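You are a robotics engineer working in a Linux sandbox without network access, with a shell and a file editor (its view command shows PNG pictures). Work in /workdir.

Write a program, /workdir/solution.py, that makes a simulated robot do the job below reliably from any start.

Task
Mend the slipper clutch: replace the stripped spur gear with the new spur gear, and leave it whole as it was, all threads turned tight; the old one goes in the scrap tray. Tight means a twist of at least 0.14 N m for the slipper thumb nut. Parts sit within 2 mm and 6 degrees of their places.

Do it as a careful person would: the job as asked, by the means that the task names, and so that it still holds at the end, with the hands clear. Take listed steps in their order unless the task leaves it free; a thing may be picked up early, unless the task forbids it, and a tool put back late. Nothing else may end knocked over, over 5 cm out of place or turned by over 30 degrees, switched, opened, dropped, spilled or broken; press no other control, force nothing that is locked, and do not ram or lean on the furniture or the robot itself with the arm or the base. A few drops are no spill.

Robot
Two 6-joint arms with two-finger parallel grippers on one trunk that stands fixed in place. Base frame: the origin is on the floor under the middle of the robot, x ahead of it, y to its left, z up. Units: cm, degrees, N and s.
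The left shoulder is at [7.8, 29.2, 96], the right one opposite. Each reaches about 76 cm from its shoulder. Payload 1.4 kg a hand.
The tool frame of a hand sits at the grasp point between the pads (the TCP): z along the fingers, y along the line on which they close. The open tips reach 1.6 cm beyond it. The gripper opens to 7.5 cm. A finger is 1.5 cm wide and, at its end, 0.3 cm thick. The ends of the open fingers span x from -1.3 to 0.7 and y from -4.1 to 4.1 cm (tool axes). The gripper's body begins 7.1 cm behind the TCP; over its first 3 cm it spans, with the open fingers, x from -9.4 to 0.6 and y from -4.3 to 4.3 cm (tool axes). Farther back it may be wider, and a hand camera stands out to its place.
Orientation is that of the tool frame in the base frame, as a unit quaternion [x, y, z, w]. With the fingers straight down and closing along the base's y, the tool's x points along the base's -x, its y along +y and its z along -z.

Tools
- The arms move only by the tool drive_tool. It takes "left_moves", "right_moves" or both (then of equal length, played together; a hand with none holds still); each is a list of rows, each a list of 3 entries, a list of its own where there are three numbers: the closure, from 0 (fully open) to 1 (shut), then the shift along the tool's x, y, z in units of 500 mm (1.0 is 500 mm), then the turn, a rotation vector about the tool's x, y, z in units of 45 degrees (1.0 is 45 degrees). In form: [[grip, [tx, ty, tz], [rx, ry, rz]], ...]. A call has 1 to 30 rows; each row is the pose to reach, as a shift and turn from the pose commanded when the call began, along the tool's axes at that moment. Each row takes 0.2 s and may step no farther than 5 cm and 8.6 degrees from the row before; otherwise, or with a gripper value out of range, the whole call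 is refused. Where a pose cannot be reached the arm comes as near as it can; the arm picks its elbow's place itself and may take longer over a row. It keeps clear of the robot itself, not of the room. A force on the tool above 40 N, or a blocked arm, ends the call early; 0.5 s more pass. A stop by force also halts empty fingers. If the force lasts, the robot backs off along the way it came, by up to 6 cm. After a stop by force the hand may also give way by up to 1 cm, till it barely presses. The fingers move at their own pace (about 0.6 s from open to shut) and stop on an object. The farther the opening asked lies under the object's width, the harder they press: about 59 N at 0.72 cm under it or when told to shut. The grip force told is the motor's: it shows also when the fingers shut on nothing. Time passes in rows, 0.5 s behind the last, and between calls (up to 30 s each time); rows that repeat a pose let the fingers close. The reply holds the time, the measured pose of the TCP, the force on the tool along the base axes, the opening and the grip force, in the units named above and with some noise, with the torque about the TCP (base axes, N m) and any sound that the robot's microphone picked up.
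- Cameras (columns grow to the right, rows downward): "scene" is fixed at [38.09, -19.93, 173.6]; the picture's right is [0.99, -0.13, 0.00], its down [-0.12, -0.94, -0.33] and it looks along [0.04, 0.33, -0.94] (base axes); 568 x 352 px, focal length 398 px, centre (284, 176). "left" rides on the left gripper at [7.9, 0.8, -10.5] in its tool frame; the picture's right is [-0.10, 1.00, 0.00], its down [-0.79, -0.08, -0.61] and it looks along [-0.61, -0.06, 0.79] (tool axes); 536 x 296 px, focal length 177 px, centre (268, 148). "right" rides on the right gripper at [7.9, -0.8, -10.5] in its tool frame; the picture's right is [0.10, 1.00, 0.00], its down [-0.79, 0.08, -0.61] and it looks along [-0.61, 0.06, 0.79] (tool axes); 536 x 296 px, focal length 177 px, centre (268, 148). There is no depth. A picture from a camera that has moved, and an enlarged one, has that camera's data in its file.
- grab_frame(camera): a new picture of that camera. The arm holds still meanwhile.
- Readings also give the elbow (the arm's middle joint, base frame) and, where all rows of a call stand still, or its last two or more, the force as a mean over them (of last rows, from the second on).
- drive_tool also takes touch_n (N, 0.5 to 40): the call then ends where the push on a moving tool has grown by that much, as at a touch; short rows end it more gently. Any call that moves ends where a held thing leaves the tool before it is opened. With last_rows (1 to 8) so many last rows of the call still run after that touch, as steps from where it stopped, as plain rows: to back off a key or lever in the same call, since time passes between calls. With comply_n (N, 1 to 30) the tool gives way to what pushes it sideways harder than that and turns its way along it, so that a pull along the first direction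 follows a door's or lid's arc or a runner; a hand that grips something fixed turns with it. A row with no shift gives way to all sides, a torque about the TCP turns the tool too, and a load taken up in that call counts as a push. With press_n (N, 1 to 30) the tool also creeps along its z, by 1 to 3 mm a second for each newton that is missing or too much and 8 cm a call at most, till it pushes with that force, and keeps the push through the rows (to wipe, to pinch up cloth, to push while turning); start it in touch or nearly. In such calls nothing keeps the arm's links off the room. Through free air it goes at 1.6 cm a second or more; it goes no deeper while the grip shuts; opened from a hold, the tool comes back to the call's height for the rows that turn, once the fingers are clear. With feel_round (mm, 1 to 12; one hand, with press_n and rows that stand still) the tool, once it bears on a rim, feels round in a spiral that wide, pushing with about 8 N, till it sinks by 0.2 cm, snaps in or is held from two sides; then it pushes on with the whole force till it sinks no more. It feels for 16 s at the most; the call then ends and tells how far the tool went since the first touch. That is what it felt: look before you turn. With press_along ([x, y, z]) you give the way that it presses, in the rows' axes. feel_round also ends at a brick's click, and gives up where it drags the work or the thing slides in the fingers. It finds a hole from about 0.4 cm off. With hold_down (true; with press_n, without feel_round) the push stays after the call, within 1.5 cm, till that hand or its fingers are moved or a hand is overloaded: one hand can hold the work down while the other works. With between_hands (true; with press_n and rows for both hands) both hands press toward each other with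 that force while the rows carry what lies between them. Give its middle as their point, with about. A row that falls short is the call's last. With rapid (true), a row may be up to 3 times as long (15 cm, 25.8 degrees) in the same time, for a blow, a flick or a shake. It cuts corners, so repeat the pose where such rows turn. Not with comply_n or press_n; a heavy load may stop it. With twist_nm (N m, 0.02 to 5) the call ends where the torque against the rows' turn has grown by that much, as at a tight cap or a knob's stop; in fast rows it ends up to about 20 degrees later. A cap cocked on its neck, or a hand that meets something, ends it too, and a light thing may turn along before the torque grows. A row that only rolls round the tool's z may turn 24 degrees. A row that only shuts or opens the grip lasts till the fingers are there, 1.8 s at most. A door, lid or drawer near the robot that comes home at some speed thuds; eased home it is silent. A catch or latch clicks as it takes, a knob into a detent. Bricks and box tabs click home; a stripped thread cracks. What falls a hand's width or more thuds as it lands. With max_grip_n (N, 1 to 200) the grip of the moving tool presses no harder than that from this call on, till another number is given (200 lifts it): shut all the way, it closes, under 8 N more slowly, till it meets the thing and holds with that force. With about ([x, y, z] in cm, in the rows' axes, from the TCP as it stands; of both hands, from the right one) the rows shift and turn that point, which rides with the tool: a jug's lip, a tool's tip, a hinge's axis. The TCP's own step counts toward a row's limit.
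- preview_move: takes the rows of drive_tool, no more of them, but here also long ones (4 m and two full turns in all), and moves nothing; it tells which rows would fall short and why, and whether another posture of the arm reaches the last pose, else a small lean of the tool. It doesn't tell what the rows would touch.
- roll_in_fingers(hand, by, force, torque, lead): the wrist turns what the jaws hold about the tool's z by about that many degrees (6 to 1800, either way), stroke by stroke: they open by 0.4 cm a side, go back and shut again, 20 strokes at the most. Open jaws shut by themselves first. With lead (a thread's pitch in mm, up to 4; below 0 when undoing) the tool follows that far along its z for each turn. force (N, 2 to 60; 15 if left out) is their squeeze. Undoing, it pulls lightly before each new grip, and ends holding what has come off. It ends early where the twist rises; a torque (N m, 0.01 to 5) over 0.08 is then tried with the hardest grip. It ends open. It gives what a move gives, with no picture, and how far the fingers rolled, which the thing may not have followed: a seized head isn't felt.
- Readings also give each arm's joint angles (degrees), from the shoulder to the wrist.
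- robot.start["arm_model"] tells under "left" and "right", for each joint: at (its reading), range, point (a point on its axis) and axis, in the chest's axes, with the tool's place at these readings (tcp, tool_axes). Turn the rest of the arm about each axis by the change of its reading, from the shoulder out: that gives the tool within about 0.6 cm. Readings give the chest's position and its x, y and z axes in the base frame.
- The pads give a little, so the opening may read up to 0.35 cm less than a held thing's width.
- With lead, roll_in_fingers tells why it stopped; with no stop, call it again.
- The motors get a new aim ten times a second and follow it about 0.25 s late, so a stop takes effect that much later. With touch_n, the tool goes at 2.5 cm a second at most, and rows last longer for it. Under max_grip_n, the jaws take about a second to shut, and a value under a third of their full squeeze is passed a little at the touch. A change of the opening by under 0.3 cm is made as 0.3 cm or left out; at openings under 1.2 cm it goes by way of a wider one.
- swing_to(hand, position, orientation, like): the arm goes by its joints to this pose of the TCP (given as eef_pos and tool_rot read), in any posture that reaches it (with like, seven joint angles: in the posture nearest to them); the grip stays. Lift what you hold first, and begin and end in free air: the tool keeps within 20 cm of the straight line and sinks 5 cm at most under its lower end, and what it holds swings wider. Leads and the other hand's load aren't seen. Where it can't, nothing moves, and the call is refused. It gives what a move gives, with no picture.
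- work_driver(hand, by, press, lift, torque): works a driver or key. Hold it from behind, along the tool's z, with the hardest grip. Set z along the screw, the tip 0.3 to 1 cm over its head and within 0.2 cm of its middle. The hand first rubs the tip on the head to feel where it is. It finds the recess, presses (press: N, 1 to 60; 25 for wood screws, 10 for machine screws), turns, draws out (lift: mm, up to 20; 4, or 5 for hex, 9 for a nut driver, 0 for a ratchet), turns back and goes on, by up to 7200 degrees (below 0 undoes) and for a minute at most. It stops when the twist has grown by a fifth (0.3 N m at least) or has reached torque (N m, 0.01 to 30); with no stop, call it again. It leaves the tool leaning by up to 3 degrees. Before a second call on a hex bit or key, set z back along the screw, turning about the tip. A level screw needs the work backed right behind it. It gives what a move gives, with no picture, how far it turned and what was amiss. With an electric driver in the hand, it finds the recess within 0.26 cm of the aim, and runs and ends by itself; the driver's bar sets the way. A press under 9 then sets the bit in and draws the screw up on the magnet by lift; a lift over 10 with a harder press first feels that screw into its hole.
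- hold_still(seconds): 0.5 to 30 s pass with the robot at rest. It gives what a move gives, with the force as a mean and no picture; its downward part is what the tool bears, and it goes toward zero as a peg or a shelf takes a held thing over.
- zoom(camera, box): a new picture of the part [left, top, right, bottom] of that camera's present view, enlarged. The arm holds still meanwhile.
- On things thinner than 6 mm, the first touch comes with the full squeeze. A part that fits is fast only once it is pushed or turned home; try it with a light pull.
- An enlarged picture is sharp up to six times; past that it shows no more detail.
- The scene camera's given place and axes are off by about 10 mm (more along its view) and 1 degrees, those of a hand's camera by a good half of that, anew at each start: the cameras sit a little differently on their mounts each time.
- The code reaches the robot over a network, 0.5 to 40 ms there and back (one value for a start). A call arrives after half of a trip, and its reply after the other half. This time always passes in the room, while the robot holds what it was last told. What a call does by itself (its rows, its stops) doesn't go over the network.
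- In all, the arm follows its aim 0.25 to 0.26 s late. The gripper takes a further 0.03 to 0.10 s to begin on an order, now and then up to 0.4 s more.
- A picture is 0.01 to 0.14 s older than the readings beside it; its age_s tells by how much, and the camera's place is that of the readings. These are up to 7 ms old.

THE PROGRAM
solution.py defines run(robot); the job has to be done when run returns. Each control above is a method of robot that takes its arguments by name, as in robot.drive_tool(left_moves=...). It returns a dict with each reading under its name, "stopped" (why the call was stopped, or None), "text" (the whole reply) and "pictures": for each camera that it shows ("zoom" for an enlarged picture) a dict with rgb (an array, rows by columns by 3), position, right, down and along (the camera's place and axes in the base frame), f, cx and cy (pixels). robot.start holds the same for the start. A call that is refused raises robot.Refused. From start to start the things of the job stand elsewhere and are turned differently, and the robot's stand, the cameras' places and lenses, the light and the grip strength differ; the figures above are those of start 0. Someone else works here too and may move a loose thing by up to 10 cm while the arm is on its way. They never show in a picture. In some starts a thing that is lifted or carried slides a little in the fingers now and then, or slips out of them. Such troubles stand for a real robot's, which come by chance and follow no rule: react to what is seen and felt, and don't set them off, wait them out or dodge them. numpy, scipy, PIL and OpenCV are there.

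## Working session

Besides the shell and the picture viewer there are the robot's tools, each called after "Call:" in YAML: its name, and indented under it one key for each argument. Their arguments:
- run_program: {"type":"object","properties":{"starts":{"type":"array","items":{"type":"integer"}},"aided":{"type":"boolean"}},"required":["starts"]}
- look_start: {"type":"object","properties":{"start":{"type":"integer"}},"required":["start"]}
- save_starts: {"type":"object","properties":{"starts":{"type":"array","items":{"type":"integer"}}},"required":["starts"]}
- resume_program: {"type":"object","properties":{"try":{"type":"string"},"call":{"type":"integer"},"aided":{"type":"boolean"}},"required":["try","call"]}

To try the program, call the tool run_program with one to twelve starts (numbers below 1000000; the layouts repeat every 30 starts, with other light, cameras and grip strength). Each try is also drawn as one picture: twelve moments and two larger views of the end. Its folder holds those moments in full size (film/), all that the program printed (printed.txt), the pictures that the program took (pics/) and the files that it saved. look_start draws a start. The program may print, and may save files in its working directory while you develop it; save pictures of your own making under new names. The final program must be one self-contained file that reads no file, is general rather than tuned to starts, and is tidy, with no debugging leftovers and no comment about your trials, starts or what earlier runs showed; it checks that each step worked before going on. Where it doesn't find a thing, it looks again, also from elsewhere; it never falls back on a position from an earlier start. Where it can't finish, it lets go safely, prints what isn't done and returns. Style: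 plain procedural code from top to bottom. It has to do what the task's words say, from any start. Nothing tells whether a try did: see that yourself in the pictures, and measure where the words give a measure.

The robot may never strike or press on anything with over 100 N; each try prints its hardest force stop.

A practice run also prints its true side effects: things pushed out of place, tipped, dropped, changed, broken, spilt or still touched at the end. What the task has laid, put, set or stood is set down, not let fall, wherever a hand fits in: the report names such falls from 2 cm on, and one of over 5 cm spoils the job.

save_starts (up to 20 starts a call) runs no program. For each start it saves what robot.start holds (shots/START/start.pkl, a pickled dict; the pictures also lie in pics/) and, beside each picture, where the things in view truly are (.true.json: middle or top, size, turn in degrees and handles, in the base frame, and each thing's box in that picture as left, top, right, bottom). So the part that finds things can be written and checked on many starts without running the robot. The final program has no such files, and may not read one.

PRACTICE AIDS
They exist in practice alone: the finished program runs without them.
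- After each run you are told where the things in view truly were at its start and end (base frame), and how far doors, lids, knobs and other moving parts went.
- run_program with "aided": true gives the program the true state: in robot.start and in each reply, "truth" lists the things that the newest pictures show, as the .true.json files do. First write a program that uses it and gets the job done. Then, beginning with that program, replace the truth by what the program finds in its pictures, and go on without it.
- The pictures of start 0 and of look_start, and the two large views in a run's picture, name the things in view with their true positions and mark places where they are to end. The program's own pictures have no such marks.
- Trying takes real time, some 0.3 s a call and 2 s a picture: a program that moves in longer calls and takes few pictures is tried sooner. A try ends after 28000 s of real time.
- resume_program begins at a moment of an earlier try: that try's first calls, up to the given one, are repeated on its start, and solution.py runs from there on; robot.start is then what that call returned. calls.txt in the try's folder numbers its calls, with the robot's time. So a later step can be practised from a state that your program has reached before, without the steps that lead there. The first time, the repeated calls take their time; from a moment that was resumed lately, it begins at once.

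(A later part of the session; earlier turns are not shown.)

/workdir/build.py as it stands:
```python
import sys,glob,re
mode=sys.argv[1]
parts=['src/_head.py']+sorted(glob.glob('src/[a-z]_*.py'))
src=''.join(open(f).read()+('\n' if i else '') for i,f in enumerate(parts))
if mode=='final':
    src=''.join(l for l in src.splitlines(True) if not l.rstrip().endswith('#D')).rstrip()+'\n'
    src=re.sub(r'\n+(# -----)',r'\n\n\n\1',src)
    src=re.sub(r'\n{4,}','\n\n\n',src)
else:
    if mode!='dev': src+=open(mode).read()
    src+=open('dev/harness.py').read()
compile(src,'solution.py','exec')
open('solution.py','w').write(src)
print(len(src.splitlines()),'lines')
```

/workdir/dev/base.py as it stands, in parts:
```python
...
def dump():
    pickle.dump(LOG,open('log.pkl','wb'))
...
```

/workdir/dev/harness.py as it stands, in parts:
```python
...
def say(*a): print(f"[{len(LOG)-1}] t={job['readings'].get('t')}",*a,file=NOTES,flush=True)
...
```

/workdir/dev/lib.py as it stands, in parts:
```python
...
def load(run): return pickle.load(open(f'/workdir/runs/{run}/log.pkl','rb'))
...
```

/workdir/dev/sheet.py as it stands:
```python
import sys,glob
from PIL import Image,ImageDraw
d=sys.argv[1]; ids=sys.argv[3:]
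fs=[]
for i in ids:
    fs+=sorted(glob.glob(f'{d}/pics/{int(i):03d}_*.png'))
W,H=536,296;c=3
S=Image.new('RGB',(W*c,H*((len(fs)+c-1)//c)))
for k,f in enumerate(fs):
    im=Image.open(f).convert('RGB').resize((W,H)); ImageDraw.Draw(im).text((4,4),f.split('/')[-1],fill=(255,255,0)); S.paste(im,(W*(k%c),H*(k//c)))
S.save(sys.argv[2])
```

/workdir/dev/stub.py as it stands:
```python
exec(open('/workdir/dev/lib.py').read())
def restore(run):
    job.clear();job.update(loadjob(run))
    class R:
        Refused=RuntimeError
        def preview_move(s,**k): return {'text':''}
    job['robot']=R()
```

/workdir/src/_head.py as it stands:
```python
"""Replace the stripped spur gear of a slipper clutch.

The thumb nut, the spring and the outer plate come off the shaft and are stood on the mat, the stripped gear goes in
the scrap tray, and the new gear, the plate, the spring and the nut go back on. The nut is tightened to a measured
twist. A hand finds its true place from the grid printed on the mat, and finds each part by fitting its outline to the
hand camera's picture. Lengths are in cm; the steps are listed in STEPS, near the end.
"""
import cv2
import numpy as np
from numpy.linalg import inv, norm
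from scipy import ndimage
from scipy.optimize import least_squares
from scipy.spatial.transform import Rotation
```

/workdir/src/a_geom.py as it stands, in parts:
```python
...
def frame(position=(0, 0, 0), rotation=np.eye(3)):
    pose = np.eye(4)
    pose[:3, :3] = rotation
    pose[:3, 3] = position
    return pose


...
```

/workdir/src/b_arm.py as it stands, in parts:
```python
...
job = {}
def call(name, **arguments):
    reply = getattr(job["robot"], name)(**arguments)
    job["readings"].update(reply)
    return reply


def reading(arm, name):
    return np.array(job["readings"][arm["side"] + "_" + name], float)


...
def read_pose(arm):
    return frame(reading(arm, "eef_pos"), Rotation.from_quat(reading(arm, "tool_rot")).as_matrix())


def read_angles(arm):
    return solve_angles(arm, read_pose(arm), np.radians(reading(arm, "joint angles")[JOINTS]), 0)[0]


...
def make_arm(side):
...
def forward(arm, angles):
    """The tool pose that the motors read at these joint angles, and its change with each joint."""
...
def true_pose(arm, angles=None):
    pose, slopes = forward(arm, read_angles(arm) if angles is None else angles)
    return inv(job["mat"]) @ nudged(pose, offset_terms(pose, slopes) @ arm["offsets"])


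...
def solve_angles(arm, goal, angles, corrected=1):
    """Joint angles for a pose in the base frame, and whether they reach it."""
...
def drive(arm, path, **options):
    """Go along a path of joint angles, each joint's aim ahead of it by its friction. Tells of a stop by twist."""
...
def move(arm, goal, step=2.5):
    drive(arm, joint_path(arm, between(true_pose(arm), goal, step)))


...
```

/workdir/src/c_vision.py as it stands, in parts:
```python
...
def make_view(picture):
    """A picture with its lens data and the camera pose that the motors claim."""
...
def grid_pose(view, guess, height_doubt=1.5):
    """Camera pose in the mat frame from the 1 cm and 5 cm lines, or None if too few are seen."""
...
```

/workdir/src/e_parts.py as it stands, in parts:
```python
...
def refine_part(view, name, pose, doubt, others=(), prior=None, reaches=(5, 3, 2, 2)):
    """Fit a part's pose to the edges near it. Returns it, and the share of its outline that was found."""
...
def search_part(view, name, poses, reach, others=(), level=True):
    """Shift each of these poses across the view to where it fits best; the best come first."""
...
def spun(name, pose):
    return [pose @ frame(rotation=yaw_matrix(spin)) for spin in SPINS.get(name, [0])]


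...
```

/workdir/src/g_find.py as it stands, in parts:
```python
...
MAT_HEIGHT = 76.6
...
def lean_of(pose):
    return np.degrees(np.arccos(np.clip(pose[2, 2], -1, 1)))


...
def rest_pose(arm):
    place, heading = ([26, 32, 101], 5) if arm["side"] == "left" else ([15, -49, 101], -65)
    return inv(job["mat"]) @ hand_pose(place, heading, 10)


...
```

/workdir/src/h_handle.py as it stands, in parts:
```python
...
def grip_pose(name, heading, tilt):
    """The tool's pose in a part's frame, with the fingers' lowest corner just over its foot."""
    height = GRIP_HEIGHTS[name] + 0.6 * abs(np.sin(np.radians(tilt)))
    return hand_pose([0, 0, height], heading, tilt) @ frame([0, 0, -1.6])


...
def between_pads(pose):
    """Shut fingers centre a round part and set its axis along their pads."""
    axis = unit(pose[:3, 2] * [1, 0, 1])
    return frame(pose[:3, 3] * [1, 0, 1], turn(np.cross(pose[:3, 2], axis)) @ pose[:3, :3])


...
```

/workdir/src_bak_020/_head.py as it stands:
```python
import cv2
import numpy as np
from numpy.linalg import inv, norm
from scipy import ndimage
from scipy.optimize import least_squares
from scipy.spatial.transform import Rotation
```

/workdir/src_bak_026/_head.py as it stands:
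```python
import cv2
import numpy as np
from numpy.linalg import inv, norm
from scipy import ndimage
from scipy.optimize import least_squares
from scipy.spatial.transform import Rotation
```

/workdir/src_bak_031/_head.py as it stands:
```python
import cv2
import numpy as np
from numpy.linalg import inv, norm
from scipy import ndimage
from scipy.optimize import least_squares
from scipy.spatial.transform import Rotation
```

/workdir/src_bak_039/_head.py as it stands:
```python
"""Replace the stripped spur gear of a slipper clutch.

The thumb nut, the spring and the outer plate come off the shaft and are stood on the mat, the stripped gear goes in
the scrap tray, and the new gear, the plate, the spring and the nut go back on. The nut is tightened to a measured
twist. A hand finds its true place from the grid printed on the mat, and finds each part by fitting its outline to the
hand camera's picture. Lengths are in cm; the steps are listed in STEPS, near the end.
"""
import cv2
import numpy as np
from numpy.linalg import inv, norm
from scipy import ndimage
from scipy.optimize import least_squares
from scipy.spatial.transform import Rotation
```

```bash
cd /workdir && cat dev/lib.py | head -30; cat > /tmp/a.py <<'E'
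exec(open('/workdir/dev/stub.py').read())
import json,glob
from PIL import Image
np.set_printoptions(precision=3,suppress=True,linewidth=200)
restore('040_start211')
arm=job['left']
def pic(n):
    f=glob.glob(f'/workdir/runs/039_start211/pics/{n:03d}_*.png')[0]
    d=json.load(open(f[:-3]+'json')); d['rgb']=np.array(Image.open(f).convert('RGB')); return make_view(d)
eye0=None
import pickle
L=pickle.load(open('/workdir/runs/040_start211/log.pkl','rb'))
job['readings']=dict(L[0][2]); eye0=inv(read_pose(arm))@make_view(L[0][2]['pictures']['left'])['claimed']
hold=None
for n,part in ((284,286),(290,None),(291,None),(293,294),(296,297),(301,303),(306,None),(314,None),(316,317),(319,320),(324,326),(329,None),(332,None),(335,None),(343,None),(345,None),(347,348),(350,351)):
    v=pic(n); read=v['claimed']@inv(eye0)
    ang,_=solve_angles(arm,read,np.radians([30,50,60,45,100,20]),0)
    guess=true_pose(arm,ang)@arm['eye']
    cam=grid_pose(v,guess,1.5)
    tool=cam@inv(arm['eye'])
    if part:
        p=pic(part); p.update(pose=cam,tool=tool,opening=5.15,load=None)
        was=tool@inv(grip_pose('new gear',0,15)) if hold is None else tool@hold
        fits=[refine_part(p,'new gear',s,[.2,.2,.2,.06,.06,.3]) for s in search_part(p,'new gear',spun('new gear',was),40,level=False)[:3]]
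        pose,share=max(fits,key=lambda f:f[1]); hold=between_pads(inv(tool)@pose); raw=(inv(tool)@pose)[:3,3]
    print(n,np.degrees(ang).round(2),'gear',(tool@hold)[:3,3],'lean',round(lean_of(tool@hold),1),(raw,round(share,2)) if part else '')
E
python3 /tmp/a.py
```

```text
import glob,pickle,sys,os
_src=''.join(open(f).read() for f in ['/workdir/src/_head.py']+sorted(glob.glob('/workdir/src/[a-z]_*.py')))
exec(compile(_src,'allsrc','exec'))
np.set_printoptions(precision=3,suppress=True,linewidth=220)
def load(run): return pickle.load(open(f'/workdir/runs/{run}/log.pkl','rb'))
def overlay(view,pix,col=(255,0,255),sc=1,im=None):
    if im is None: im=cv2.resize(view['rgb'],None,fx=sc,fy=sc,interpolation=cv2.INTER_CUBIC)
    for u,v in pix: cv2.circle(im,(int(u*sc*16-8),int(v*sc*16-8)),12,col,-1,cv2.LINE_AA,4)
    return im
def tile(ims,cols,out='/workdir/pics/m.png'):
    h=max(i.shape[0] for i in ims);w=max(i.shape[1] for i in ims)
    M=np.zeros((h*((len(ims)+cols-1)//cols),w*cols,3),np.uint8)
    for k,i in enumerate(ims): M[(k//cols)*h:(k//cols)*h+i.shape[0],(k%cols)*w:(k%cols)*w+i.shape[1]]=i
    cv2.imwrite(out,M[...,::-1])
def say(*a): print(*a)
def loadjob(run): return pickle.load(open(f'/workdir/runs/{run}/job.pkl','rb'))
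class Replay:
    Refused=RuntimeError
    def __init__(s,L): s.L=L;s.i=0;s.start=L[0][2];LOG[:]=[L[0]]
    def __getattr__(s,n):
        def f(**k):
            s.i+=1;assert s.L[s.i][0]==n,(s.i,n,s.L[s.i][0]);LOG.append(s.L[s.i]);return s.L[s.i][2]
        return f
LOG=[]
def truths(s):
    import json
    T={}
    for f in glob.glob(f'/workdir/shots/{s%30}/pics/*.true.json')+glob.glob(f'/workdir/shots/{s%30}/*.true.json'):
        j=json.load(open(f));j=j['things'] if isinstance(j,dict) and 'things' in j else j
        for t in j:
284 [27.01 25.99 85.14 37.9  95.32 14.65] gear [ 0.273  0.877 13.824] lean 10.9 (array([0.669, 0.008, 2.201]), 0.43)
290 [26.97 26.32 88.94 32.96 95.56 14.48] gear [ 0.397  1.106 12.083] lean 11.7 
291 [26.92 26.31 88.96 32.95 95.55 14.47] gear [ 0.396  1.107 12.083] lean 11.7 
293 [26.96 28.35 89.37 32.2  95.55 14.56] gear [ 0.244  1.046 10.522] lean 10.0 (array([0.688, 0.004, 2.181]), 0.42)
296 [26.85 28.54 89.39 31.72 94.79 14.53] gear [ 0.456  0.901 10.373] lean 10.1 (array([0.691, 0.005, 2.176]), 0.42)
301 [27.03 26.27 85.21 37.59 95.66 14.46] gear [ 0.225  1.181 13.745] lean 10.8 (array([0.695, 0.015, 2.161]), 0.41)
306 [27.34 26.65 88.49 33.07 95.91 14.18] gear [ 0.484  1.148 12.059] lean 11.6 
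314 [27.36 25.99 89.25 32.83 96.09 14.22] gear [ 0.314  1.064 12.237] lean 11.8 
316 [27.23 27.93 89.4  32.13 95.95 14.17] gear [ 0.286  1.079 10.848] lean 10.6 (array([0.694, 0.005, 2.177]), 0.43)
319 [27.37 28.31 89.21 31.81 95.74 14.29] gear [ 0.496  0.983 10.645] lean 10.5 (array([0.694, 0.008, 2.166]), 0.43)
324 [27.5  26.28 84.91 37.81 96.14 14.56] gear [ 0.366  1.001 13.928] lean 11.0 (array([0.701, 0.013, 2.145]), 0.44)
329 [27.46 26.73 88.29 33.52 95.66 14.56] gear [ 0.449  0.88  12.029] lean 11.0 
332 [27.23 26.45 88.48 33.48 95.73 14.64] gear [ 0.435  0.899 12.239] lean 11.3 
335 [27.14 26.4  88.6  33.4  95.85 14.6 ] gear [ 0.38   0.938 12.215] lean 11.3 
343 [27.18 26.13 88.98 32.98 96.45 14.67] gear [ 0.312  1.199 12.278] lean 11.8 
345 [27.2  26.12 88.98 33.01 96.01 14.65] gear [ 0.359  1.057 12.279] lean 11.7 
347 [27.14 28.3  89.06 32.08 95.89 14.65] gear [ 0.42   1.075 10.722] lean 10.5 (array([0.7  , 0.007, 2.163]), 0.42)
350 [27.37 28.42 88.9  31.98 95.53 14.66] gear [ 0.542  0.921 10.687] lean 10.3 (array([0.696, 0.006, 2.168]), 0.42)
```

```bash
cd /workdir && python3 - <<'E'
s=open('/tmp/a.py').read()
s=s.replace("was=tool@inv(grip_pose('new gear',0,15)) if hold is None else tool@hold","wases=[tool@inv(grip_pose('new gear',0,t)) for t in (0,5,15,25,33)] if hold is None else [tool@hold]")
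s=s.replace("for s in search_part(p,'new gear',spun('new gear',was),40,level=False)[:3]]","for was in wases for s in search_part(p,'new gear',spun('new gear',was),40,level=False)[:3]]")
open('/tmp/a.py','w').write(s)
E
python3 /tmp/a.py; awk -F'[][]' '$2>=225 && $2<=232' runs/040_start211/notes.txt | cut -c1-230
```

```text
284 [27.01 25.99 85.14 37.9  95.32 14.65] gear [ 0.202  0.836 14.172] lean 1.7 (array([0.58 , 0.02 , 1.855]), 0.97)
290 [26.97 26.32 88.94 32.96 95.56 14.48] gear [ 0.322  1.062 12.43 ] lean 2.4 
291 [26.92 26.31 88.96 32.95 95.55 14.47] gear [ 0.321  1.063 12.43 ] lean 2.4 
293 [26.96 28.35 89.37 32.2  95.55 14.56] gear [ 0.195  1.016 10.864] lean 0.8 (array([0.585, 0.019, 1.85 ]), 0.96)
296 [26.85 28.54 89.39 31.72 94.79 14.53] gear [ 0.411  0.88  10.71 ] lean 1.4 (array([0.582, 0.018, 1.854]), 0.95)
301 [27.03 26.27 85.21 37.59 95.66 14.46] gear [ 0.181  1.156 14.073] lean 1.6 (array([0.587, 0.02 , 1.847]), 0.95)
306 [27.34 26.65 88.49 33.07 95.91 14.18] gear [ 0.437  1.12  12.387] lean 2.3 
314 [27.36 25.99 89.25 32.83 96.09 14.22] gear [ 0.266  1.035 12.564] lean 2.6 
316 [27.23 27.93 89.4  32.13 95.95 14.17] gear [ 0.235  1.045 11.193] lean 1.3 (array([0.59 , 0.02 , 1.842]), 0.95)
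319 [27.37 28.31 89.21 31.81 95.74 14.29] gear [ 0.452  0.956 10.978] lean 1.3 (array([0.587, 0.019, 1.847]), 0.96)
324 [27.5  26.28 84.91 37.81 96.14 14.56] gear [ 0.335  0.983 14.243] lean 1.8 (array([0.585, 0.02 , 1.849]), 0.94)
329 [27.46 26.73 88.29 33.52 95.66 14.56] gear [ 0.416  0.863 12.344] lean 2.0 
332 [27.23 26.45 88.48 33.48 95.73 14.64] gear [ 0.401  0.882 12.554] lean 2.3 
335 [27.14 26.4  88.6  33.4  95.85 14.6 ] gear [ 0.346  0.92  12.531] lean 2.3 
343 [27.18 26.13 88.98 32.98 96.45 14.67] gear [ 0.277  1.178 12.593] lean 2.6 
345 [27.2  26.12 88.98 33.01 96.01 14.65] gear [ 0.324  1.037 12.594] lean 2.6 
347 [27.14 28.3  89.06 32.08 95.89 14.65] gear [ 0.386  1.054 11.051] lean 1.2 (array([0.584, 0.019, 1.852]), 0.95)
350 [27.37 28.42 88.9  31.98 95.53 14.66] gear [ 0.505  0.902 11.017] lean 1.3 (array([0.582, 0.018, 1.855]), 0.97)
[225] t=354.3 locate left [ 0.024  0.026 -0.049 -0.098 -0.059  0.033]
[225] t=354.3 line [-0.022 -0.053] True
[227] t=356.1 locate left [-0.008 -0.027  0.123 -0.042 -0.135 -0.024]
[228] t=356.1 hold new gear [-0.02  -0.     2.016] slid 0.005 tipped 0.9 0.94 [ 0.04   1.021 10.206] <new gear [0.0, 0.99, 10.7] y102 t1>
[228] t=356.1 plunge [ 0.056  0.035 -0.504] [-2.7  0.4 -0.2] <new gear [0.0, 0.99, 10.7] y102 t1>
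[230] t=359.9 seated new gear [0.118 0.991 6.502] <new gear [0.0, 0.99, 7.0] y102 t1> <trans [-2.4, 0.99, 5.3] y-45 t0>
```

```bash
cd /workdir && cat > solution.py <<'E'
import pickle
def run(robot):
    s=robot.start
    print(s['text'][:1500]); print([k for k in s])
    def show(tag,r): print(tag,r['t'],r['left_eef_pos'],r['left_tool_rot'],r['left_joint angles'],r['left_wrist_force'],r['stopped'])
    g=1.0
    for i in range(4):
        show('hold',robot.hold_still(seconds=1))
    r=robot.preview_move(left_moves=[[g,[0,0,0],[0,0,0]],[g,[0,0,0.5],[0,0,0]]]); print(r['text'][:900])
    print([(t['name'],t.get('centre'),t.get('yaw')) for t in s.get('truth',[]) if 'tray' in t['name'] or 'strip' in t['name']])
E
```

```text
(no output)
```

Call:
resume_program:
  try: "039_start211"
  call: 165
  aided: true

```text
start 211: the program ran to its end; ended at 295 s after 5 calls; force stops 1, the hardest at 40 N; side effects: slipper worn is still touched; picture: runs/041_start211/film.png
truly, at the start (base frame, cm): new spur gear middle [52.2, -5.0, 77.0], turned 128.0 degrees; outer slipper plate middle [48.6, 9.7, 84.5], turned -45.0 degrees; slipper thumb nut middle [48.6, 9.7, 86.9], turned -45.0 degrees; stripped spur gear middle [48.6, 9.7, 83.5], turned -45.0 degrees; scrap tray top [60.6, 0.5, 77.0], turned -45.0 degrees; transmission middle [46.9, 11.4, 81.9], turned -45.0 degrees; repair board middle [47.9, 9.0, 76.2], turned -45.0 degrees; scrap tray middle [60.6, 0.5, 77.8], turned -45.0 degrees; slipper leaflet middle [68.5, 27.7, 88.3], turned -54.0 degrees
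truly, at the end (base frame, cm): new spur gear middle [52.2, -5.0, 77.0], turned 128.0 degrees; outer slipper plate middle [53.4, 16.0, 77.2], turned -36.0 degrees; slipper thumb nut middle [37.7, 8.6, 77.1], turned -26.0 degrees; stripped spur gear middle [58.7, 1.5, 77.4], turned -19.0 degrees; scrap tray middle [60.3, 1.0, 77.8], turned -43.0 degrees; repair board middle [47.9, 9.0, 76.2], turned -45.0 degrees; transmission middle [46.9, 11.4, 81.9], turned -45.0 degrees; slipper leaflet middle [68.5, 27.7, 88.3], turned -54.0 degrees
t: 289.2
left_eef_pos: [58.5, 0.38, 79.65]
left_tool_rot: [0.033, 0.966, -0.018, 0.254]
left_wrist_force: [6.5, -4.0, -1.7]
left_torque: [0.05, 0.09, 0.0]
left_gripper_width: 5.15
left_gripper_force: 43.0
left_joint angles: [31.1, 76.3, 0.0, 26.0, 50.5, 102.0, 24.2]
left_elbow: [29.7, 15.69, 102.18]
right_eef_pos: [15.38, -49.47, 101.06]
right_tool_rot: [0.535, 0.84, -0.046, 0.077]
right_wrist_force: [0.0, 0.3, 0.8]
right_torque: [0.0, 0.02, -0.02]
right_gripper_width: 7.49
right_gripper_force: 0.1
right_joint angles: [-64.6, -11.6, 0.0, 107.1, 74.2, 89.8, 0.4]
right_elbow: [4.6, -26.99, 121.91]
left joints allow a turn about the tool's z of: [20.0, -90.0]
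chest position: [0.01, -0.02, 96.0]
chest axes: [[1.0, 0.0, 0.0], [0.0, 1.0, 0.0], [0.0, 0.0, 1.0]]
stops so far: 1, the hardest at 40 N
stopped in row 9 (left hand): the force on the tool passed its limit at 40 N (the readings are from after the stop); the commanded pose is now the measured one
['stopped', 'text', 't', 'left_eef_pos', 'left_tool_rot', 'left_wrist_force', 'left_torque', 'left_gripper_width', 'left_gripper_force', 'left_joint angles', 'left_elbow', 'right_eef_pos', 'right_tool_rot', 'right_wrist_force', 'right_torque', 'right_gripper_width', 'right_gripper_force', 'right_joint angles', 'right_elbow', "left joints allow a turn about the tool's z of", 'chest position', 'chest axes', 'stops so far', 'stopped in row 9 (left hand)', 'truth', 'pictures', 'arm_model']
hold 290.7 [58.79, 0.21, 80.1] [0.032, 0.965, -0.021, 0.26] [31.1, 76.3, 0.0, 25.2, 50.5, 102.1, 24.3] [9.7, -5.7, -0.3] None
hold 292.2 [58.79, 0.21, 80.1] [0.032, 0.965, -0.021, 0.26] [31.1, 76.3, 0.0, 25.3, 50.5, 102.1, 24.3] [9.1, -6.1, -0.5] None
hold 293.7 [58.78, 0.21, 80.1] [0.032, 0.965, -0.021, 0.26] [31.1, 76.3, 0.0, 25.3, 50.4, 102.1, 24.3] [8.8, -5.4, -0.2] None
hold 295.2 [58.78, 0.21, 80.1] [0.032, 0.965, -0.021, 0.26] [31.1, 76.2, 0.0, 25.4, 50.4, 102.1, 24.3] [8.6, -5.5, 0.0] None
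left hand would fall short: row 2 (row 2: the arm is stretched; short by 23.5 cm and 0.0 degrees; no clear posture reaches the last pose from here)
[('stripped spur gear', [58.6, 1.6, 77.5], -19.0), ('scrap tray', None, -43.0), ('scrap tray', [60.3, 1.0, 77.8], -43.0)]
```

```bash
cd /workdir && cat > /tmp/b.py <<'E'
exec(open('/workdir/dev/stub.py').read())
import json,glob,sys
from PIL import Image
np.set_printoptions(precision=2,suppress=True,linewidth=200)
run,ref=sys.argv[1:3]
restore(ref)
arm=job['left']
def pic(n):
    f=glob.glob(f'/workdir/runs/{run}/pics/{n:03d}_*.png')[0]
    d=json.load(open(f[:-3]+'json')); d['rgb']=np.array(Image.open(f).convert('RGB')); return make_view(d)
L=load(ref)
job['readings']=dict(L[0][2]); eye0=inv(read_pose(arm))@make_view(L[0][2]['pictures']['left'])['claimed']
for n in map(int,sys.argv[3:]):
    v=pic(n); read=v['claimed']@inv(eye0)
    ang,_=solve_angles(arm,read,np.radians([30,50,60,45,100,20]),0)
    guess=true_pose(arm,ang)@arm['eye']
    cam=grid_pose(v,guess,1.5)
    tool=guess@inv(arm['eye']) if cam is None else cam@inv(arm['eye'])
    print(n,np.degrees(ang).round(1),read[:3,3],'tool',tool[:3,3],cam is not None,'tilt',round(lean_of(tool@frame(rotation=np.diag([1.,-1,-1]))),1))
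E
python3 /tmp/b.py 039_start211 040_start211 183 188 191 196 202 205 213; awk -F'[][]' '$2>=150 && $2<=177' runs/040_start211/notes.txt | cut -c1-200;  python3 - <<'E'
import pickle,numpy as np
L=pickle.load(open('runs/040_start211/log.pkl','rb'))
for i in list(range(158,181)):
    n,k,r=L[i]
    if n=='drive_tool': print(i,len(k['left_moves']),r['t'],r['left_eef_pos'],r['left_wrist_force'],r['left_joint angles'],r['left_gripper_width'])
E
```

```text
183 [25.8 23.3 94.5 27.6 89.8  1.4] [48.16  9.4  91.8 ] tool [-0.67  1.05 14.13] True tilt 30.3
188 [ 26.2  27.7 101.9  16.5  89.7   1.5] [47.82  9.2  85.98] tool [-0.8   0.7   8.42] True tilt 29.8
191 [25.9 23.6 95.  27.8 89.5  1.4] [47.79  9.44 91.25] tool [-0.86  0.66 13.63] True tilt 29.3
196 [ 30.9  70.8  30.8  48.  102.1  24.1] [59.11  0.23 82.86] tool [13.08  2.07  5.26] True tilt 29.2
202 [29.8 65.6 37.6 42.1 96.9 14.7] [59.77  0.24 84.92] tool [13.89  2.5   7.06] True tilt 31.2
205 [30.  66.4 42.1 38.5 96.4 14.4] [59.11  0.22 82.05] tool [13.4   2.27  4.32] True tilt 29.5
213 [29.9 63.1 43.2 37.6 97.  14.4] [59.73  0.17 84.86] tool [14.05  2.49  7.02] True tilt 32.6
[152] t=274.2 locate left [ 0.065 -0.161 -0.146  0.121  0.144 -0.199]
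[153] t=274.2 loose plate [-0.976  8.933 -0.001] 0.0 0.76 <plate [-1.06, 8.84, 0.6] y-36 t0>
[153] t=274.2 ===== put the stripped gear in the scrap tray
[155] t=275.5 travel 10 0.3 0.3
[157] t=279.4 locate left [-0.039  0.258  0.042 -0.126 -0.135  0.174]
[158] t=279.4 on shaft shaft [-0.015  0.978  0.   ] 0.76 
[158] t=279.4 on shaft old gear [0.004 1.004 6.5  ] 0.63 <old gear [0.0, 0.99, 6.9] y-45 t0>
[158] t=279.4 height old gear 0.02 0.02
[160] t=283.9 approach 0 [-0.027  0.153 -0.193]
[161] t=285.2 closed old gear 5.12 <old gear [0.07, 0.92, 6.9] y-41 t1>
[162] t=285.2 locate left [ 0.012  0.001  0.042  0.231  0.043 -0.062]
[163] t=285.2 grip fit [ 0.016 -0.021 -0.   ] 0.6302083333333334
[165] t=288.3 hold old gear [ 0.341 -0.     2.16 ] slid 0.022 tipped 0.4 0.67 [-0.142  1.039 11.818] <old gear [0.0, 0.85, 12.2] y-42 t1>
[168] t=293.9 locate left [-0.511 -0.312 -0.066 -0.11   0.027 -0.191]
[169] t=293.9 tray [15.276  3.009  0.136] 0.56 0.99 0.79 <tray [14.99, 2.97, 1.2] y-45 t0>
[169] t=293.9 tray [14.816  2.916  1.822] 0.54 0.89 0.73 <tray [14.99, 2.97, 1.2] y-45 t0>
[171] t=295.5 locate left [-0.238  0.146  0.031  0.203 -0.085  0.158]
[172] t=295.5 hold old gear [ 0.341 -0.     2.16 ] slid 0.017 tipped 0.5 0.72 [15.05   2.826  2.876] <old gear [15.06, 2.76, 3.3] y-25 t1>
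[173] t=298.2 down old gear [14.905  2.899  0.377] [14.721  2.846  0.4  ] <old gear [15.2, 2.9, 0.8] y-25 t0>
[177] t=302.8 locate left [-0.375 -0.34  -0.136 -0.003 -0.169 -0.305]
159 15 283.2 [47.72, 8.98, 86.06] [1.1, -0.6, 2.3] [26.4, 27.5, 0.0, 102.1, 16.4, 89.3, 1.3] 6.57
160 1 283.9 [47.72, 9.01, 86.14] [-1.6, 1.5, -1.4] [26.4, 27.4, 0.0, 102.0, 16.5, 89.4, 1.3] 6.57
161 1 285.2 [47.82, 9.14, 86.14] [2.0, -0.7, 1.3] [26.3, 27.4, 0.0, 102.0, 16.5, 89.8, 1.3] 5.12
164 12 288.3 [47.77, 9.3, 91.48] [1.1, -2.1, -2.4] [26.1, 23.4, 0.0, 94.8, 28.0, 89.4, 1.1] 5.12
167 24 293.9 [59.59, 0.02, 83.81] [-7.5, 4.0, 0.0] [30.5, 69.9, 0.0, 31.1, 46.6, 99.8, 19.9] 5.12
170 4 295.5 [60.17, -0.69, 82.61] [-10.4, 6.6, 0.0] [30.7, 72.5, 0.0, 28.9, 44.9, 99.4, 19.8] 5.12
173 10 298.2 [60.11, -0.57, 80.1] [7.6, -3.5, 2.6] [30.7, 72.9, 0.0, 33.7, 40.2, 99.8, 20.1] 5.12
174 1 299.0 [60.15, -0.52, 80.57] [-11.4, 6.9, -0.2] [30.6, 72.6, 0.0, 33.3, 40.8, 99.8, 20.0] 5.12
175 1 299.9 [60.23, -0.53, 80.35] [3.7, -2.3, -0.2] [30.6, 73.1, 0.0, 33.0, 40.6, 99.8, 20.0] 6.24
176 12 302.8 [60.3, -0.34, 83.39] [-5.6, 3.1, 0.5] [30.4, 73.4, 0.0, 25.4, 47.9, 99.7, 20.0] 6.24
180 1 304.9 [58.97, 0.41, 80.98] [-19.6, 10.2, -2.8] [30.5, 74.4, 0.0, 27.3, 49.4, 99.7, 19.8] 6.73
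```

```bash
cd /workdir && cat > /tmp/c.py <<'E'
import pickle,glob,numpy as np,os
rows=[]
for f in sorted(glob.glob('runs/03[1-9]_*/log.pkl')+glob.glob('runs/040_*/log.pkl')):
    L=pickle.load(open(f,'rb')); prev=None
    for i,(n,k,r) in enumerate(L):
        if 'left_eef_pos' not in r: continue
        still = n in('zoom','grab_frame') or (n=='drive_tool' and 'left_moves' in k and all(np.abs(m[1]).max()<1e-6 and np.abs(m[2]).max()<1e-6 for m in k['left_moves']))
        if still and prev is not None and r['t']-prev['t']>0.4 and (n!='drive_tool' or k['left_moves'][0][0]<0.99):
            rows.append((f.split('/')[1],i,prev['left_joint angles'][3],prev['left_joint angles'][1],np.linalg.norm(np.subtract(r['left_eef_pos'],prev['left_eef_pos'])),np.linalg.norm(r['left_wrist_force'])))
        prev=r
pickle.dump(rows,open('/tmp/rows.pkl','wb'))
e=np.array([r[2] for r in rows]);d=np.array([r[4] for r in rows]);F=np.array([r[5] for r in rows])
for a,b in zip([0,24,27,30,33,36,40,45,50,60,70,90],[24,27,30,33,36,40,45,50,60,70,90,140]):
    m=(e>=a)&(e<b)
    if m.any(): print(a,b,m.sum(),np.percentile(d[m],[50,90,100]).round(2),np.percentile(F[m],[50,90,100]).round(1))
for r in sorted(rows,key=lambda r:-r[4])[:25]: print(r[0],r[1],r[2],r[3],round(r[4],2),round(r[5],1))
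E
python3 /tmp/c.py; python3 dev/sheet.py runs/039_start218 /tmp/s.png $(ls runs/039_start218/pics | grep png | cut -c1-3 | awk '$1>=178 && $1<=235' | head -15); awk '$2>255 && $2<310' runs/039_start218/calls.txt | awk '{printf "%s:%s:%s  ", $1,$2,substr($4,1,2)}'
```

```text
0 24 3 [0.1  0.46 0.55] [2.  2.  2.1]
24 27 7 [0.29 1.75 2.85] [ 3.  14.1 22.3]
27 30 4 [0.18 0.51 0.59] [0.8 1.6 1.9]
30 33 8 [0.44 0.84 1.22] [5.  6.3 7.3]
33 36 22 [0.23 0.71 1.14] [ 2.8  8.2 10.6]
36 40 83 [0.07 0.19 0.82] [5.2 6.8 9.8]
40 45 45 [0.09 0.37 0.6 ] [2.7 6.2 6.6]
45 50 78 [0.07 0.26 0.39] [2.9 6.3 7.1]
50 60 398 [0.07 0.17 0.67] [ 3.2  6.4 12.2]
60 70 855 [0.06 0.16 0.56] [ 3.7  5.9 10.8]
70 90 812 [0.06 0.18 0.82] [2.1 4.7 8.5]
90 140 734 [0.05 0.17 0.39] [2.  3.7 5.9]
040_start211 180 25.4 73.4 2.85 22.3
035_start77 184 31.7 70.4 1.22 4.8
031_start26 200 34.2 69.2 1.14 3.9
033_start31 180 25.9 72.7 1.01 3.0
034_start66 419 75.2 35.6 0.82 2.1
035_start76 172 39.3 68.1 0.82 3.4
033_start38 175 33.3 73.9 0.75 6.5
035_start76 177 34.6 67.0 0.73 5.9
034_start60 206 30.0 73.1 0.68 5.3
033_start51 184 39.2 67.3 0.68 5.3
033_start38 282 58.4 44.5 0.67 1.3
034_start61 210 31.7 69.4 0.62 5.8
031_start14 192 34.1 70.3 0.61 2.5
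033_start48 186 42.1 67.6 0.6 2.7
036_start78 714 27.9 76.0 0.59 0.2
034_start67 282 60.3 44.3 0.56 1.3
036_start78 747 19.2 78.0 0.55 1.6
035_start74 174 34.8 69.4 0.55 8.7
031_start24 192 40.7 67.0 0.54 2.7
035_start75 177 31.3 71.0 0.52 0.9
034_start61 166 34.9 68.3 0.52 10.6
031_start27 191 51.6 63.6 0.51 2.9
033_start34 178 42.8 65.9 0.48 3.3
033_start38 319 60.0 43.5 0.46 1.0
031_start17 248 88.9 27.1 0.46 3.6
131:257.4:dr  132:257.4:zo  133:257.5:zo  134:260.8:dr  135:261.5:dr  136:262.7:dr  137:262.7:zo  138:262.8:zo  139:265.4:dr  140:265.4:zo  141:266.0:pr  142:271.0:dr  143:271.1:zo  144:271.2:zo  145:273.4:dr  146:274.1:dr  147:275.0:dr  148:276.6:dr  149:276.6:zo  150:276.7:zo  151:277.0:pr  152:277.9:dr  153:280.6:dr  154:280.6:zo  155:280.7:zo  156:284.4:dr  157:285.1:dr  158:286.3:dr  159:286.4:zo  160:286.5:zo  161:289.5:dr  162:289.5:zo  163:290.1:pr  164:292.8:dr  165:293.9:dr  166:294.0:pr  167:295.8:dr  168:295.8:zo  169:295.9:zo  170:297.1:dr  171:297.2:pr  172:299.4:dr  173:299.4:zo  174:299.5:gr  175:299.7:zo  176:299.8:zo  177:300.3:zo  178:300.4:pr  179:303.0:dr  180:303.0:zo  181:303.1:gr  182:303.3:zo  183:304.3:zo  184:305.3:zo  185:305.6:pr  186:309.7:dr  187:309.8:zo  188:309.9:gr  
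```

View /tmp/s.png

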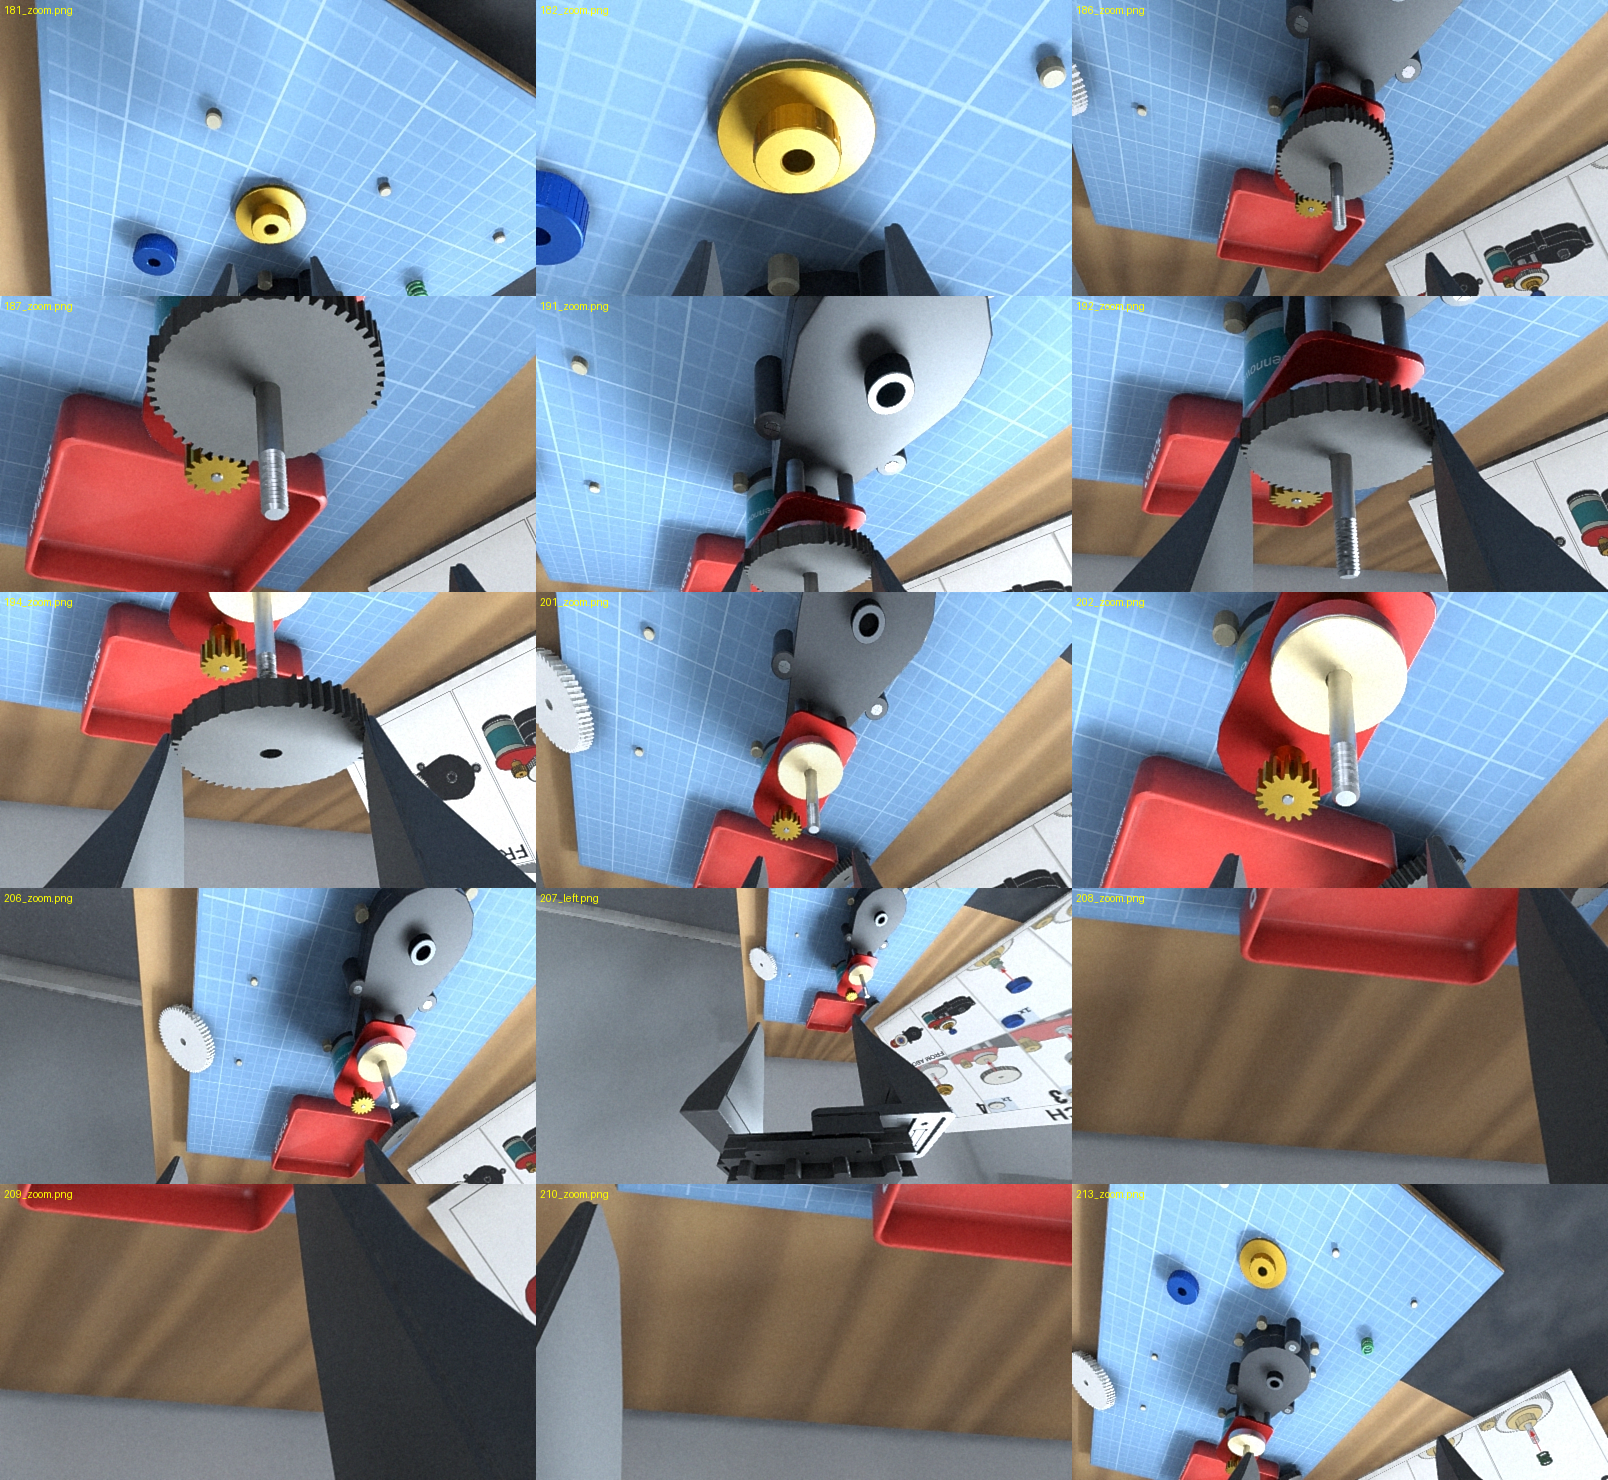

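```bash
cd /workdir && cat > solution.py <<'E'
def run(robot):
    s=robot.start
    print('\n'.join(l for l in s['text'].splitlines() if not l.startswith(('right','chest'))))
    print([(t['name'],t.get('centre'),t.get('yaw'),t.get('tilt')) for t in s.get('truth',[]) if 'tray' in t['name'] or 'strip' in t['name']])
E
python3 /tmp/b.py 039_start218 040_start218 186 191 194 201;  awk -F'[][]' '$2>=153 && $2<=182' runs/040_start218/notes.txt | cut -c1-200
```

```text
186 [22.2 28.3 87.2 31.4 95.8  5.7] [51.52 12.76 91.62] tool [-0.59  0.78 14.14] True tilt 30.1
191 [22.5 31.9 95.3 19.8 95.9  5.8] [51.29 12.64 85.9 ] tool [-0.74  0.5   8.37] True tilt 29.8
194 [22.2 28.  88.8 30.2 95.7  5.6] [51.21 12.86 91.11] tool [-0.77  0.5  13.54] True tilt 29.8
201 [21.6 44.3 58.  59.4 93.6  5.7] [51.81 12.52 91.35] tool [-0.13  0.58 14.15] True tilt 15.2
[154] t=283.8 locate left [-0.016  0.28   0.1    0.064 -0.075  0.101]
[155] t=283.8 on shaft shaft [-0.003  0.983  0.   ] 0.73 
[155] t=283.8 on shaft old gear [0.023 0.981 6.5  ] 0.67 <old gear [-0.0, 0.99, 6.9] y-44 t0>
[155] t=283.8 height old gear 0.02 0.01
[157] t=288.4 approach 0 [ 0.108  0.006 -0.116]
[158] t=289.5 closed old gear 5.14 <old gear [0.07, 1.06, 6.9] y-45 t0>
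[159] t=289.5 locate left [ 0.006 -0.028 -0.053 -0.021 -0.005  0.091]
[160] t=289.5 grip fit [ 0.01   0.041 -0.   ] 0.643979057591623
[162] t=292.7 hold old gear [0.084 0.    2.089] slid 0.039 tipped 0.6 0.7 [-0.079  1.083 11.66 ] <old gear [-0.0, 0.99, 12.0] y-45 t1>
[165] t=299.7 locate left [-0.446 -0.299 -0.107  0.145  0.313 -0.169]
[166] t=299.7 tray [14.968  2.97   0.414] 0.7 0.95 0.76 <tray [14.99, 2.97, 1.2] y-45 t0>
[166] t=299.7 tray [14.764  2.9    2.021] 0.55 0.88 0.74 <tray [14.99, 2.97, 1.2] y-45 t0>
[168] t=302.0 locate left [-0.119 -0.171 -0.068 -0.122  0.013 -0.146]
[169] t=302.0 hold old gear [0.084 0.    2.089] slid 0.034 tipped 0.5 0.7 [13.556  2.355  2.608] <old gear [13.58, 2.4, 3.0] y-41 t0>
[170] t=305.8 down old gear [13.799  2.267  0.263] [13.749  2.414  0.4  ] <old gear [13.93, 2.47, 0.8] y-42 t0>
[174] t=310.2 locate left [ 0.283  0.418 -0.014 -0.051 -0.281  0.234]
[175] t=310.2 loose old gear [13.805  2.462  0.4  ] 0.0 0.72 <old gear [13.86, 2.55, 0.8] y-42 t0>
[175] t=310.2 ===== put on the new gear
[177] t=312.0 travel 7 0.42 0.43
[180] t=320.8 locate left [-0.014  0.411  0.356  0.143  0.122 -0.002]
[181] t=320.8 loose new gear [  5.529 -13.075  -0.086] 36.4 0.94 <new gear [5.52, -13.29, 0.3] y-140 t36>
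```

Call:
resume_program:
  try: "039_start218"
  call: 164
  aided: true

```text
start 218: the program ran to its end; ended at 293 s after 0 calls; force stops 0; side effects: slipper worn was dropped, not set down; picture: runs/042_start218/film.png
truly, at the start (base frame, cm): new spur gear middle [46.0, -0.7, 76.9], turned -140.0 degrees; outer slipper plate middle [52.1, 13.2, 84.5], turned -45.0 degrees; slipper thumb nut middle [52.1, 13.2, 86.9], turned -45.0 degrees; stripped spur gear middle [52.1, 13.2, 83.5], turned -45.0 degrees; scrap tray top [64.1, 4.0, 77.0], turned -45.0 degrees; transmission middle [50.4, 14.9, 81.9], turned -45.0 degrees; repair board middle [51.4, 12.5, 76.2], turned -45.0 degrees; scrap tray middle [64.1, 4.0, 77.8], turned -45.0 degrees
truly, at the end (base frame, cm): inner slipper plate middle [52.1, 13.2, 82.7], turned -45.0 degrees; new spur gear middle [45.9, -0.8, 76.9], turned -140.0 degrees; outer slipper plate middle [39.9, 19.6, 77.2], turned -48.0 degrees; slipper thumb nut middle [39.9, 13.2, 77.1], turned -23.0 degrees; stripped spur gear middle [66.6, 11.4, 78.5], turned -64.0 degrees; scrap tray top [64.2, 4.0, 77.0], turned -45.0 degrees; transmission middle [50.4, 14.9, 81.9], turned -45.0 degrees; repair board middle [51.4, 12.5, 76.2], turned -45.0 degrees; scrap tray middle [64.2, 4.0, 77.8], turned -45.0 degrees; slipper leaflet middle [77.1, 32.9, 88.3], turned -60.0 degrees
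t: 292.8
left_eef_pos: [56.41, 8.72, 91.69]
left_tool_rot: [0.08, 0.947, -0.011, 0.31]
left_wrist_force: [4.6, -2.2, 1.2]
left_torque: [0.07, 0.08, -0.04]
left_gripper_width: 0.0
left_gripper_force: 9.1
left_joint angles: [25.2, 41.4, 0.0, 66.9, 37.0, 100.7, 12.1]
left_elbow: [23.61, 21.7, 115.8]
left joints allow a turn about the tool's z of: [130.0, -100.0]
stopped in row 7 (left hand): the held thing left the tool; the commanded pose is now the measured one
[('stripped spur gear', [66.6, 11.4, 78.5], -64.0, 144), ('scrap tray', None, -45.0, None), ('scrap tray', [64.2, 4.0, 77.8], -45.0, 0)]
```

```bash
cd /workdir && python3 - <<'E'
import pickle
L=pickle.load(open('runs/040_start211/log.pkl','rb'))
print([ (list(r.keys()),r['text']) for n,k,r in L if n=='preview_move'][0])
E
cat > dev/exp_far.py <<'E'


def run(robot):
    import time
    job.update({"robot": robot, "readings": dict(robot.start), "mat": frame([0, 0, MAT_HEIGHT]), "lying": {}})
    job.update(left=make_arm("left"), right=make_arm("right"))
    arm = job["left"]
    move(job["right"], rest_pose(job["right"]))
    def go(deg, n):
        a = read_angles(arm); b = np.radians(deg)
        drive(arm, list(np.linspace(a, b, n + 1)))
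    def watch(tag, n=14):
        say(tag, 'aim', np.degrees(arm['aim']).round(1), forward(arm, arm['aim'])[0][:3, 3].round(2))
        for i in range(n):
            say('   ', np.degrees(read_angles(arm)).round(2), reading(arm, 'eef_pos'), reading(arm, 'wrist_force'))
            time.sleep(0.22)
            call('zoom', camera='left', box=[0, 0, 60, 30])
    go([30, 45, 60, 45, 99, 20], 14)
    go([30, 56, 40, 45, 99, 20], 8); watch('e40', 8)
    go([30, 61, 31, 47, 99, 20], 4); watch('e31')
    go([30, 65, 26, 48, 99, 20], 3); watch('e26')
    go([30, 65, 33, 41, 99, 20], 4); watch('e33')
    go([30, 65, 25, 48, 99, 20], 4); watch('e25', 24)
E
python3 build.py dev/exp_far.py
```

```text
(['stopped', 'text', 'every row is in reach', 'truth', 'pictures'], 'every row is in reach')
1982 lines
```

Call:
run_program:
  starts: [211]
  aided: true

```text
start 211: the program ran to its end; ended at 36 s after 81 calls; force stops 0; side effects: none; picture: runs/043_start211/film.png
truly, at the start (base frame, cm): new spur gear middle [52.2, -5.0, 77.0], turned 128.0 degrees; outer slipper plate middle [48.6, 9.7, 84.5], turned -45.0 degrees; slipper thumb nut middle [48.6, 9.7, 86.9], turned -45.0 degrees; stripped spur gear middle [48.6, 9.7, 83.5], turned -45.0 degrees; scrap tray top [60.6, 0.5, 77.0], turned -45.0 degrees; transmission middle [46.9, 11.4, 81.9], turned -45.0 degrees; repair board middle [47.9, 9.0, 76.2], turned -45.0 degrees; scrap tray middle [60.6, 0.5, 77.8], turned -45.0 degrees; slipper leaflet middle [68.5, 27.7, 88.3], turned -54.0 degrees
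truly, at the end (base frame, cm): new spur gear middle [52.2, -5.0, 77.0], turned 128.0 degrees; outer slipper plate middle [48.6, 9.7, 84.5], turned -45.0 degrees; slipper thumb nut middle [48.6, 9.7, 86.9], turned -45.0 degrees; stripped spur gear middle [48.6, 9.7, 83.5], turned -45.0 degrees; scrap tray middle [60.6, 0.5, 77.8], turned -45.0 degrees; transmission middle [46.9, 11.4, 81.9], turned -45.0 degrees; repair board middle [47.9, 9.0, 76.2], turned -45.0 degrees; slipper leaflet middle [68.5, 27.7, 88.3], turned -54.0 degrees
```

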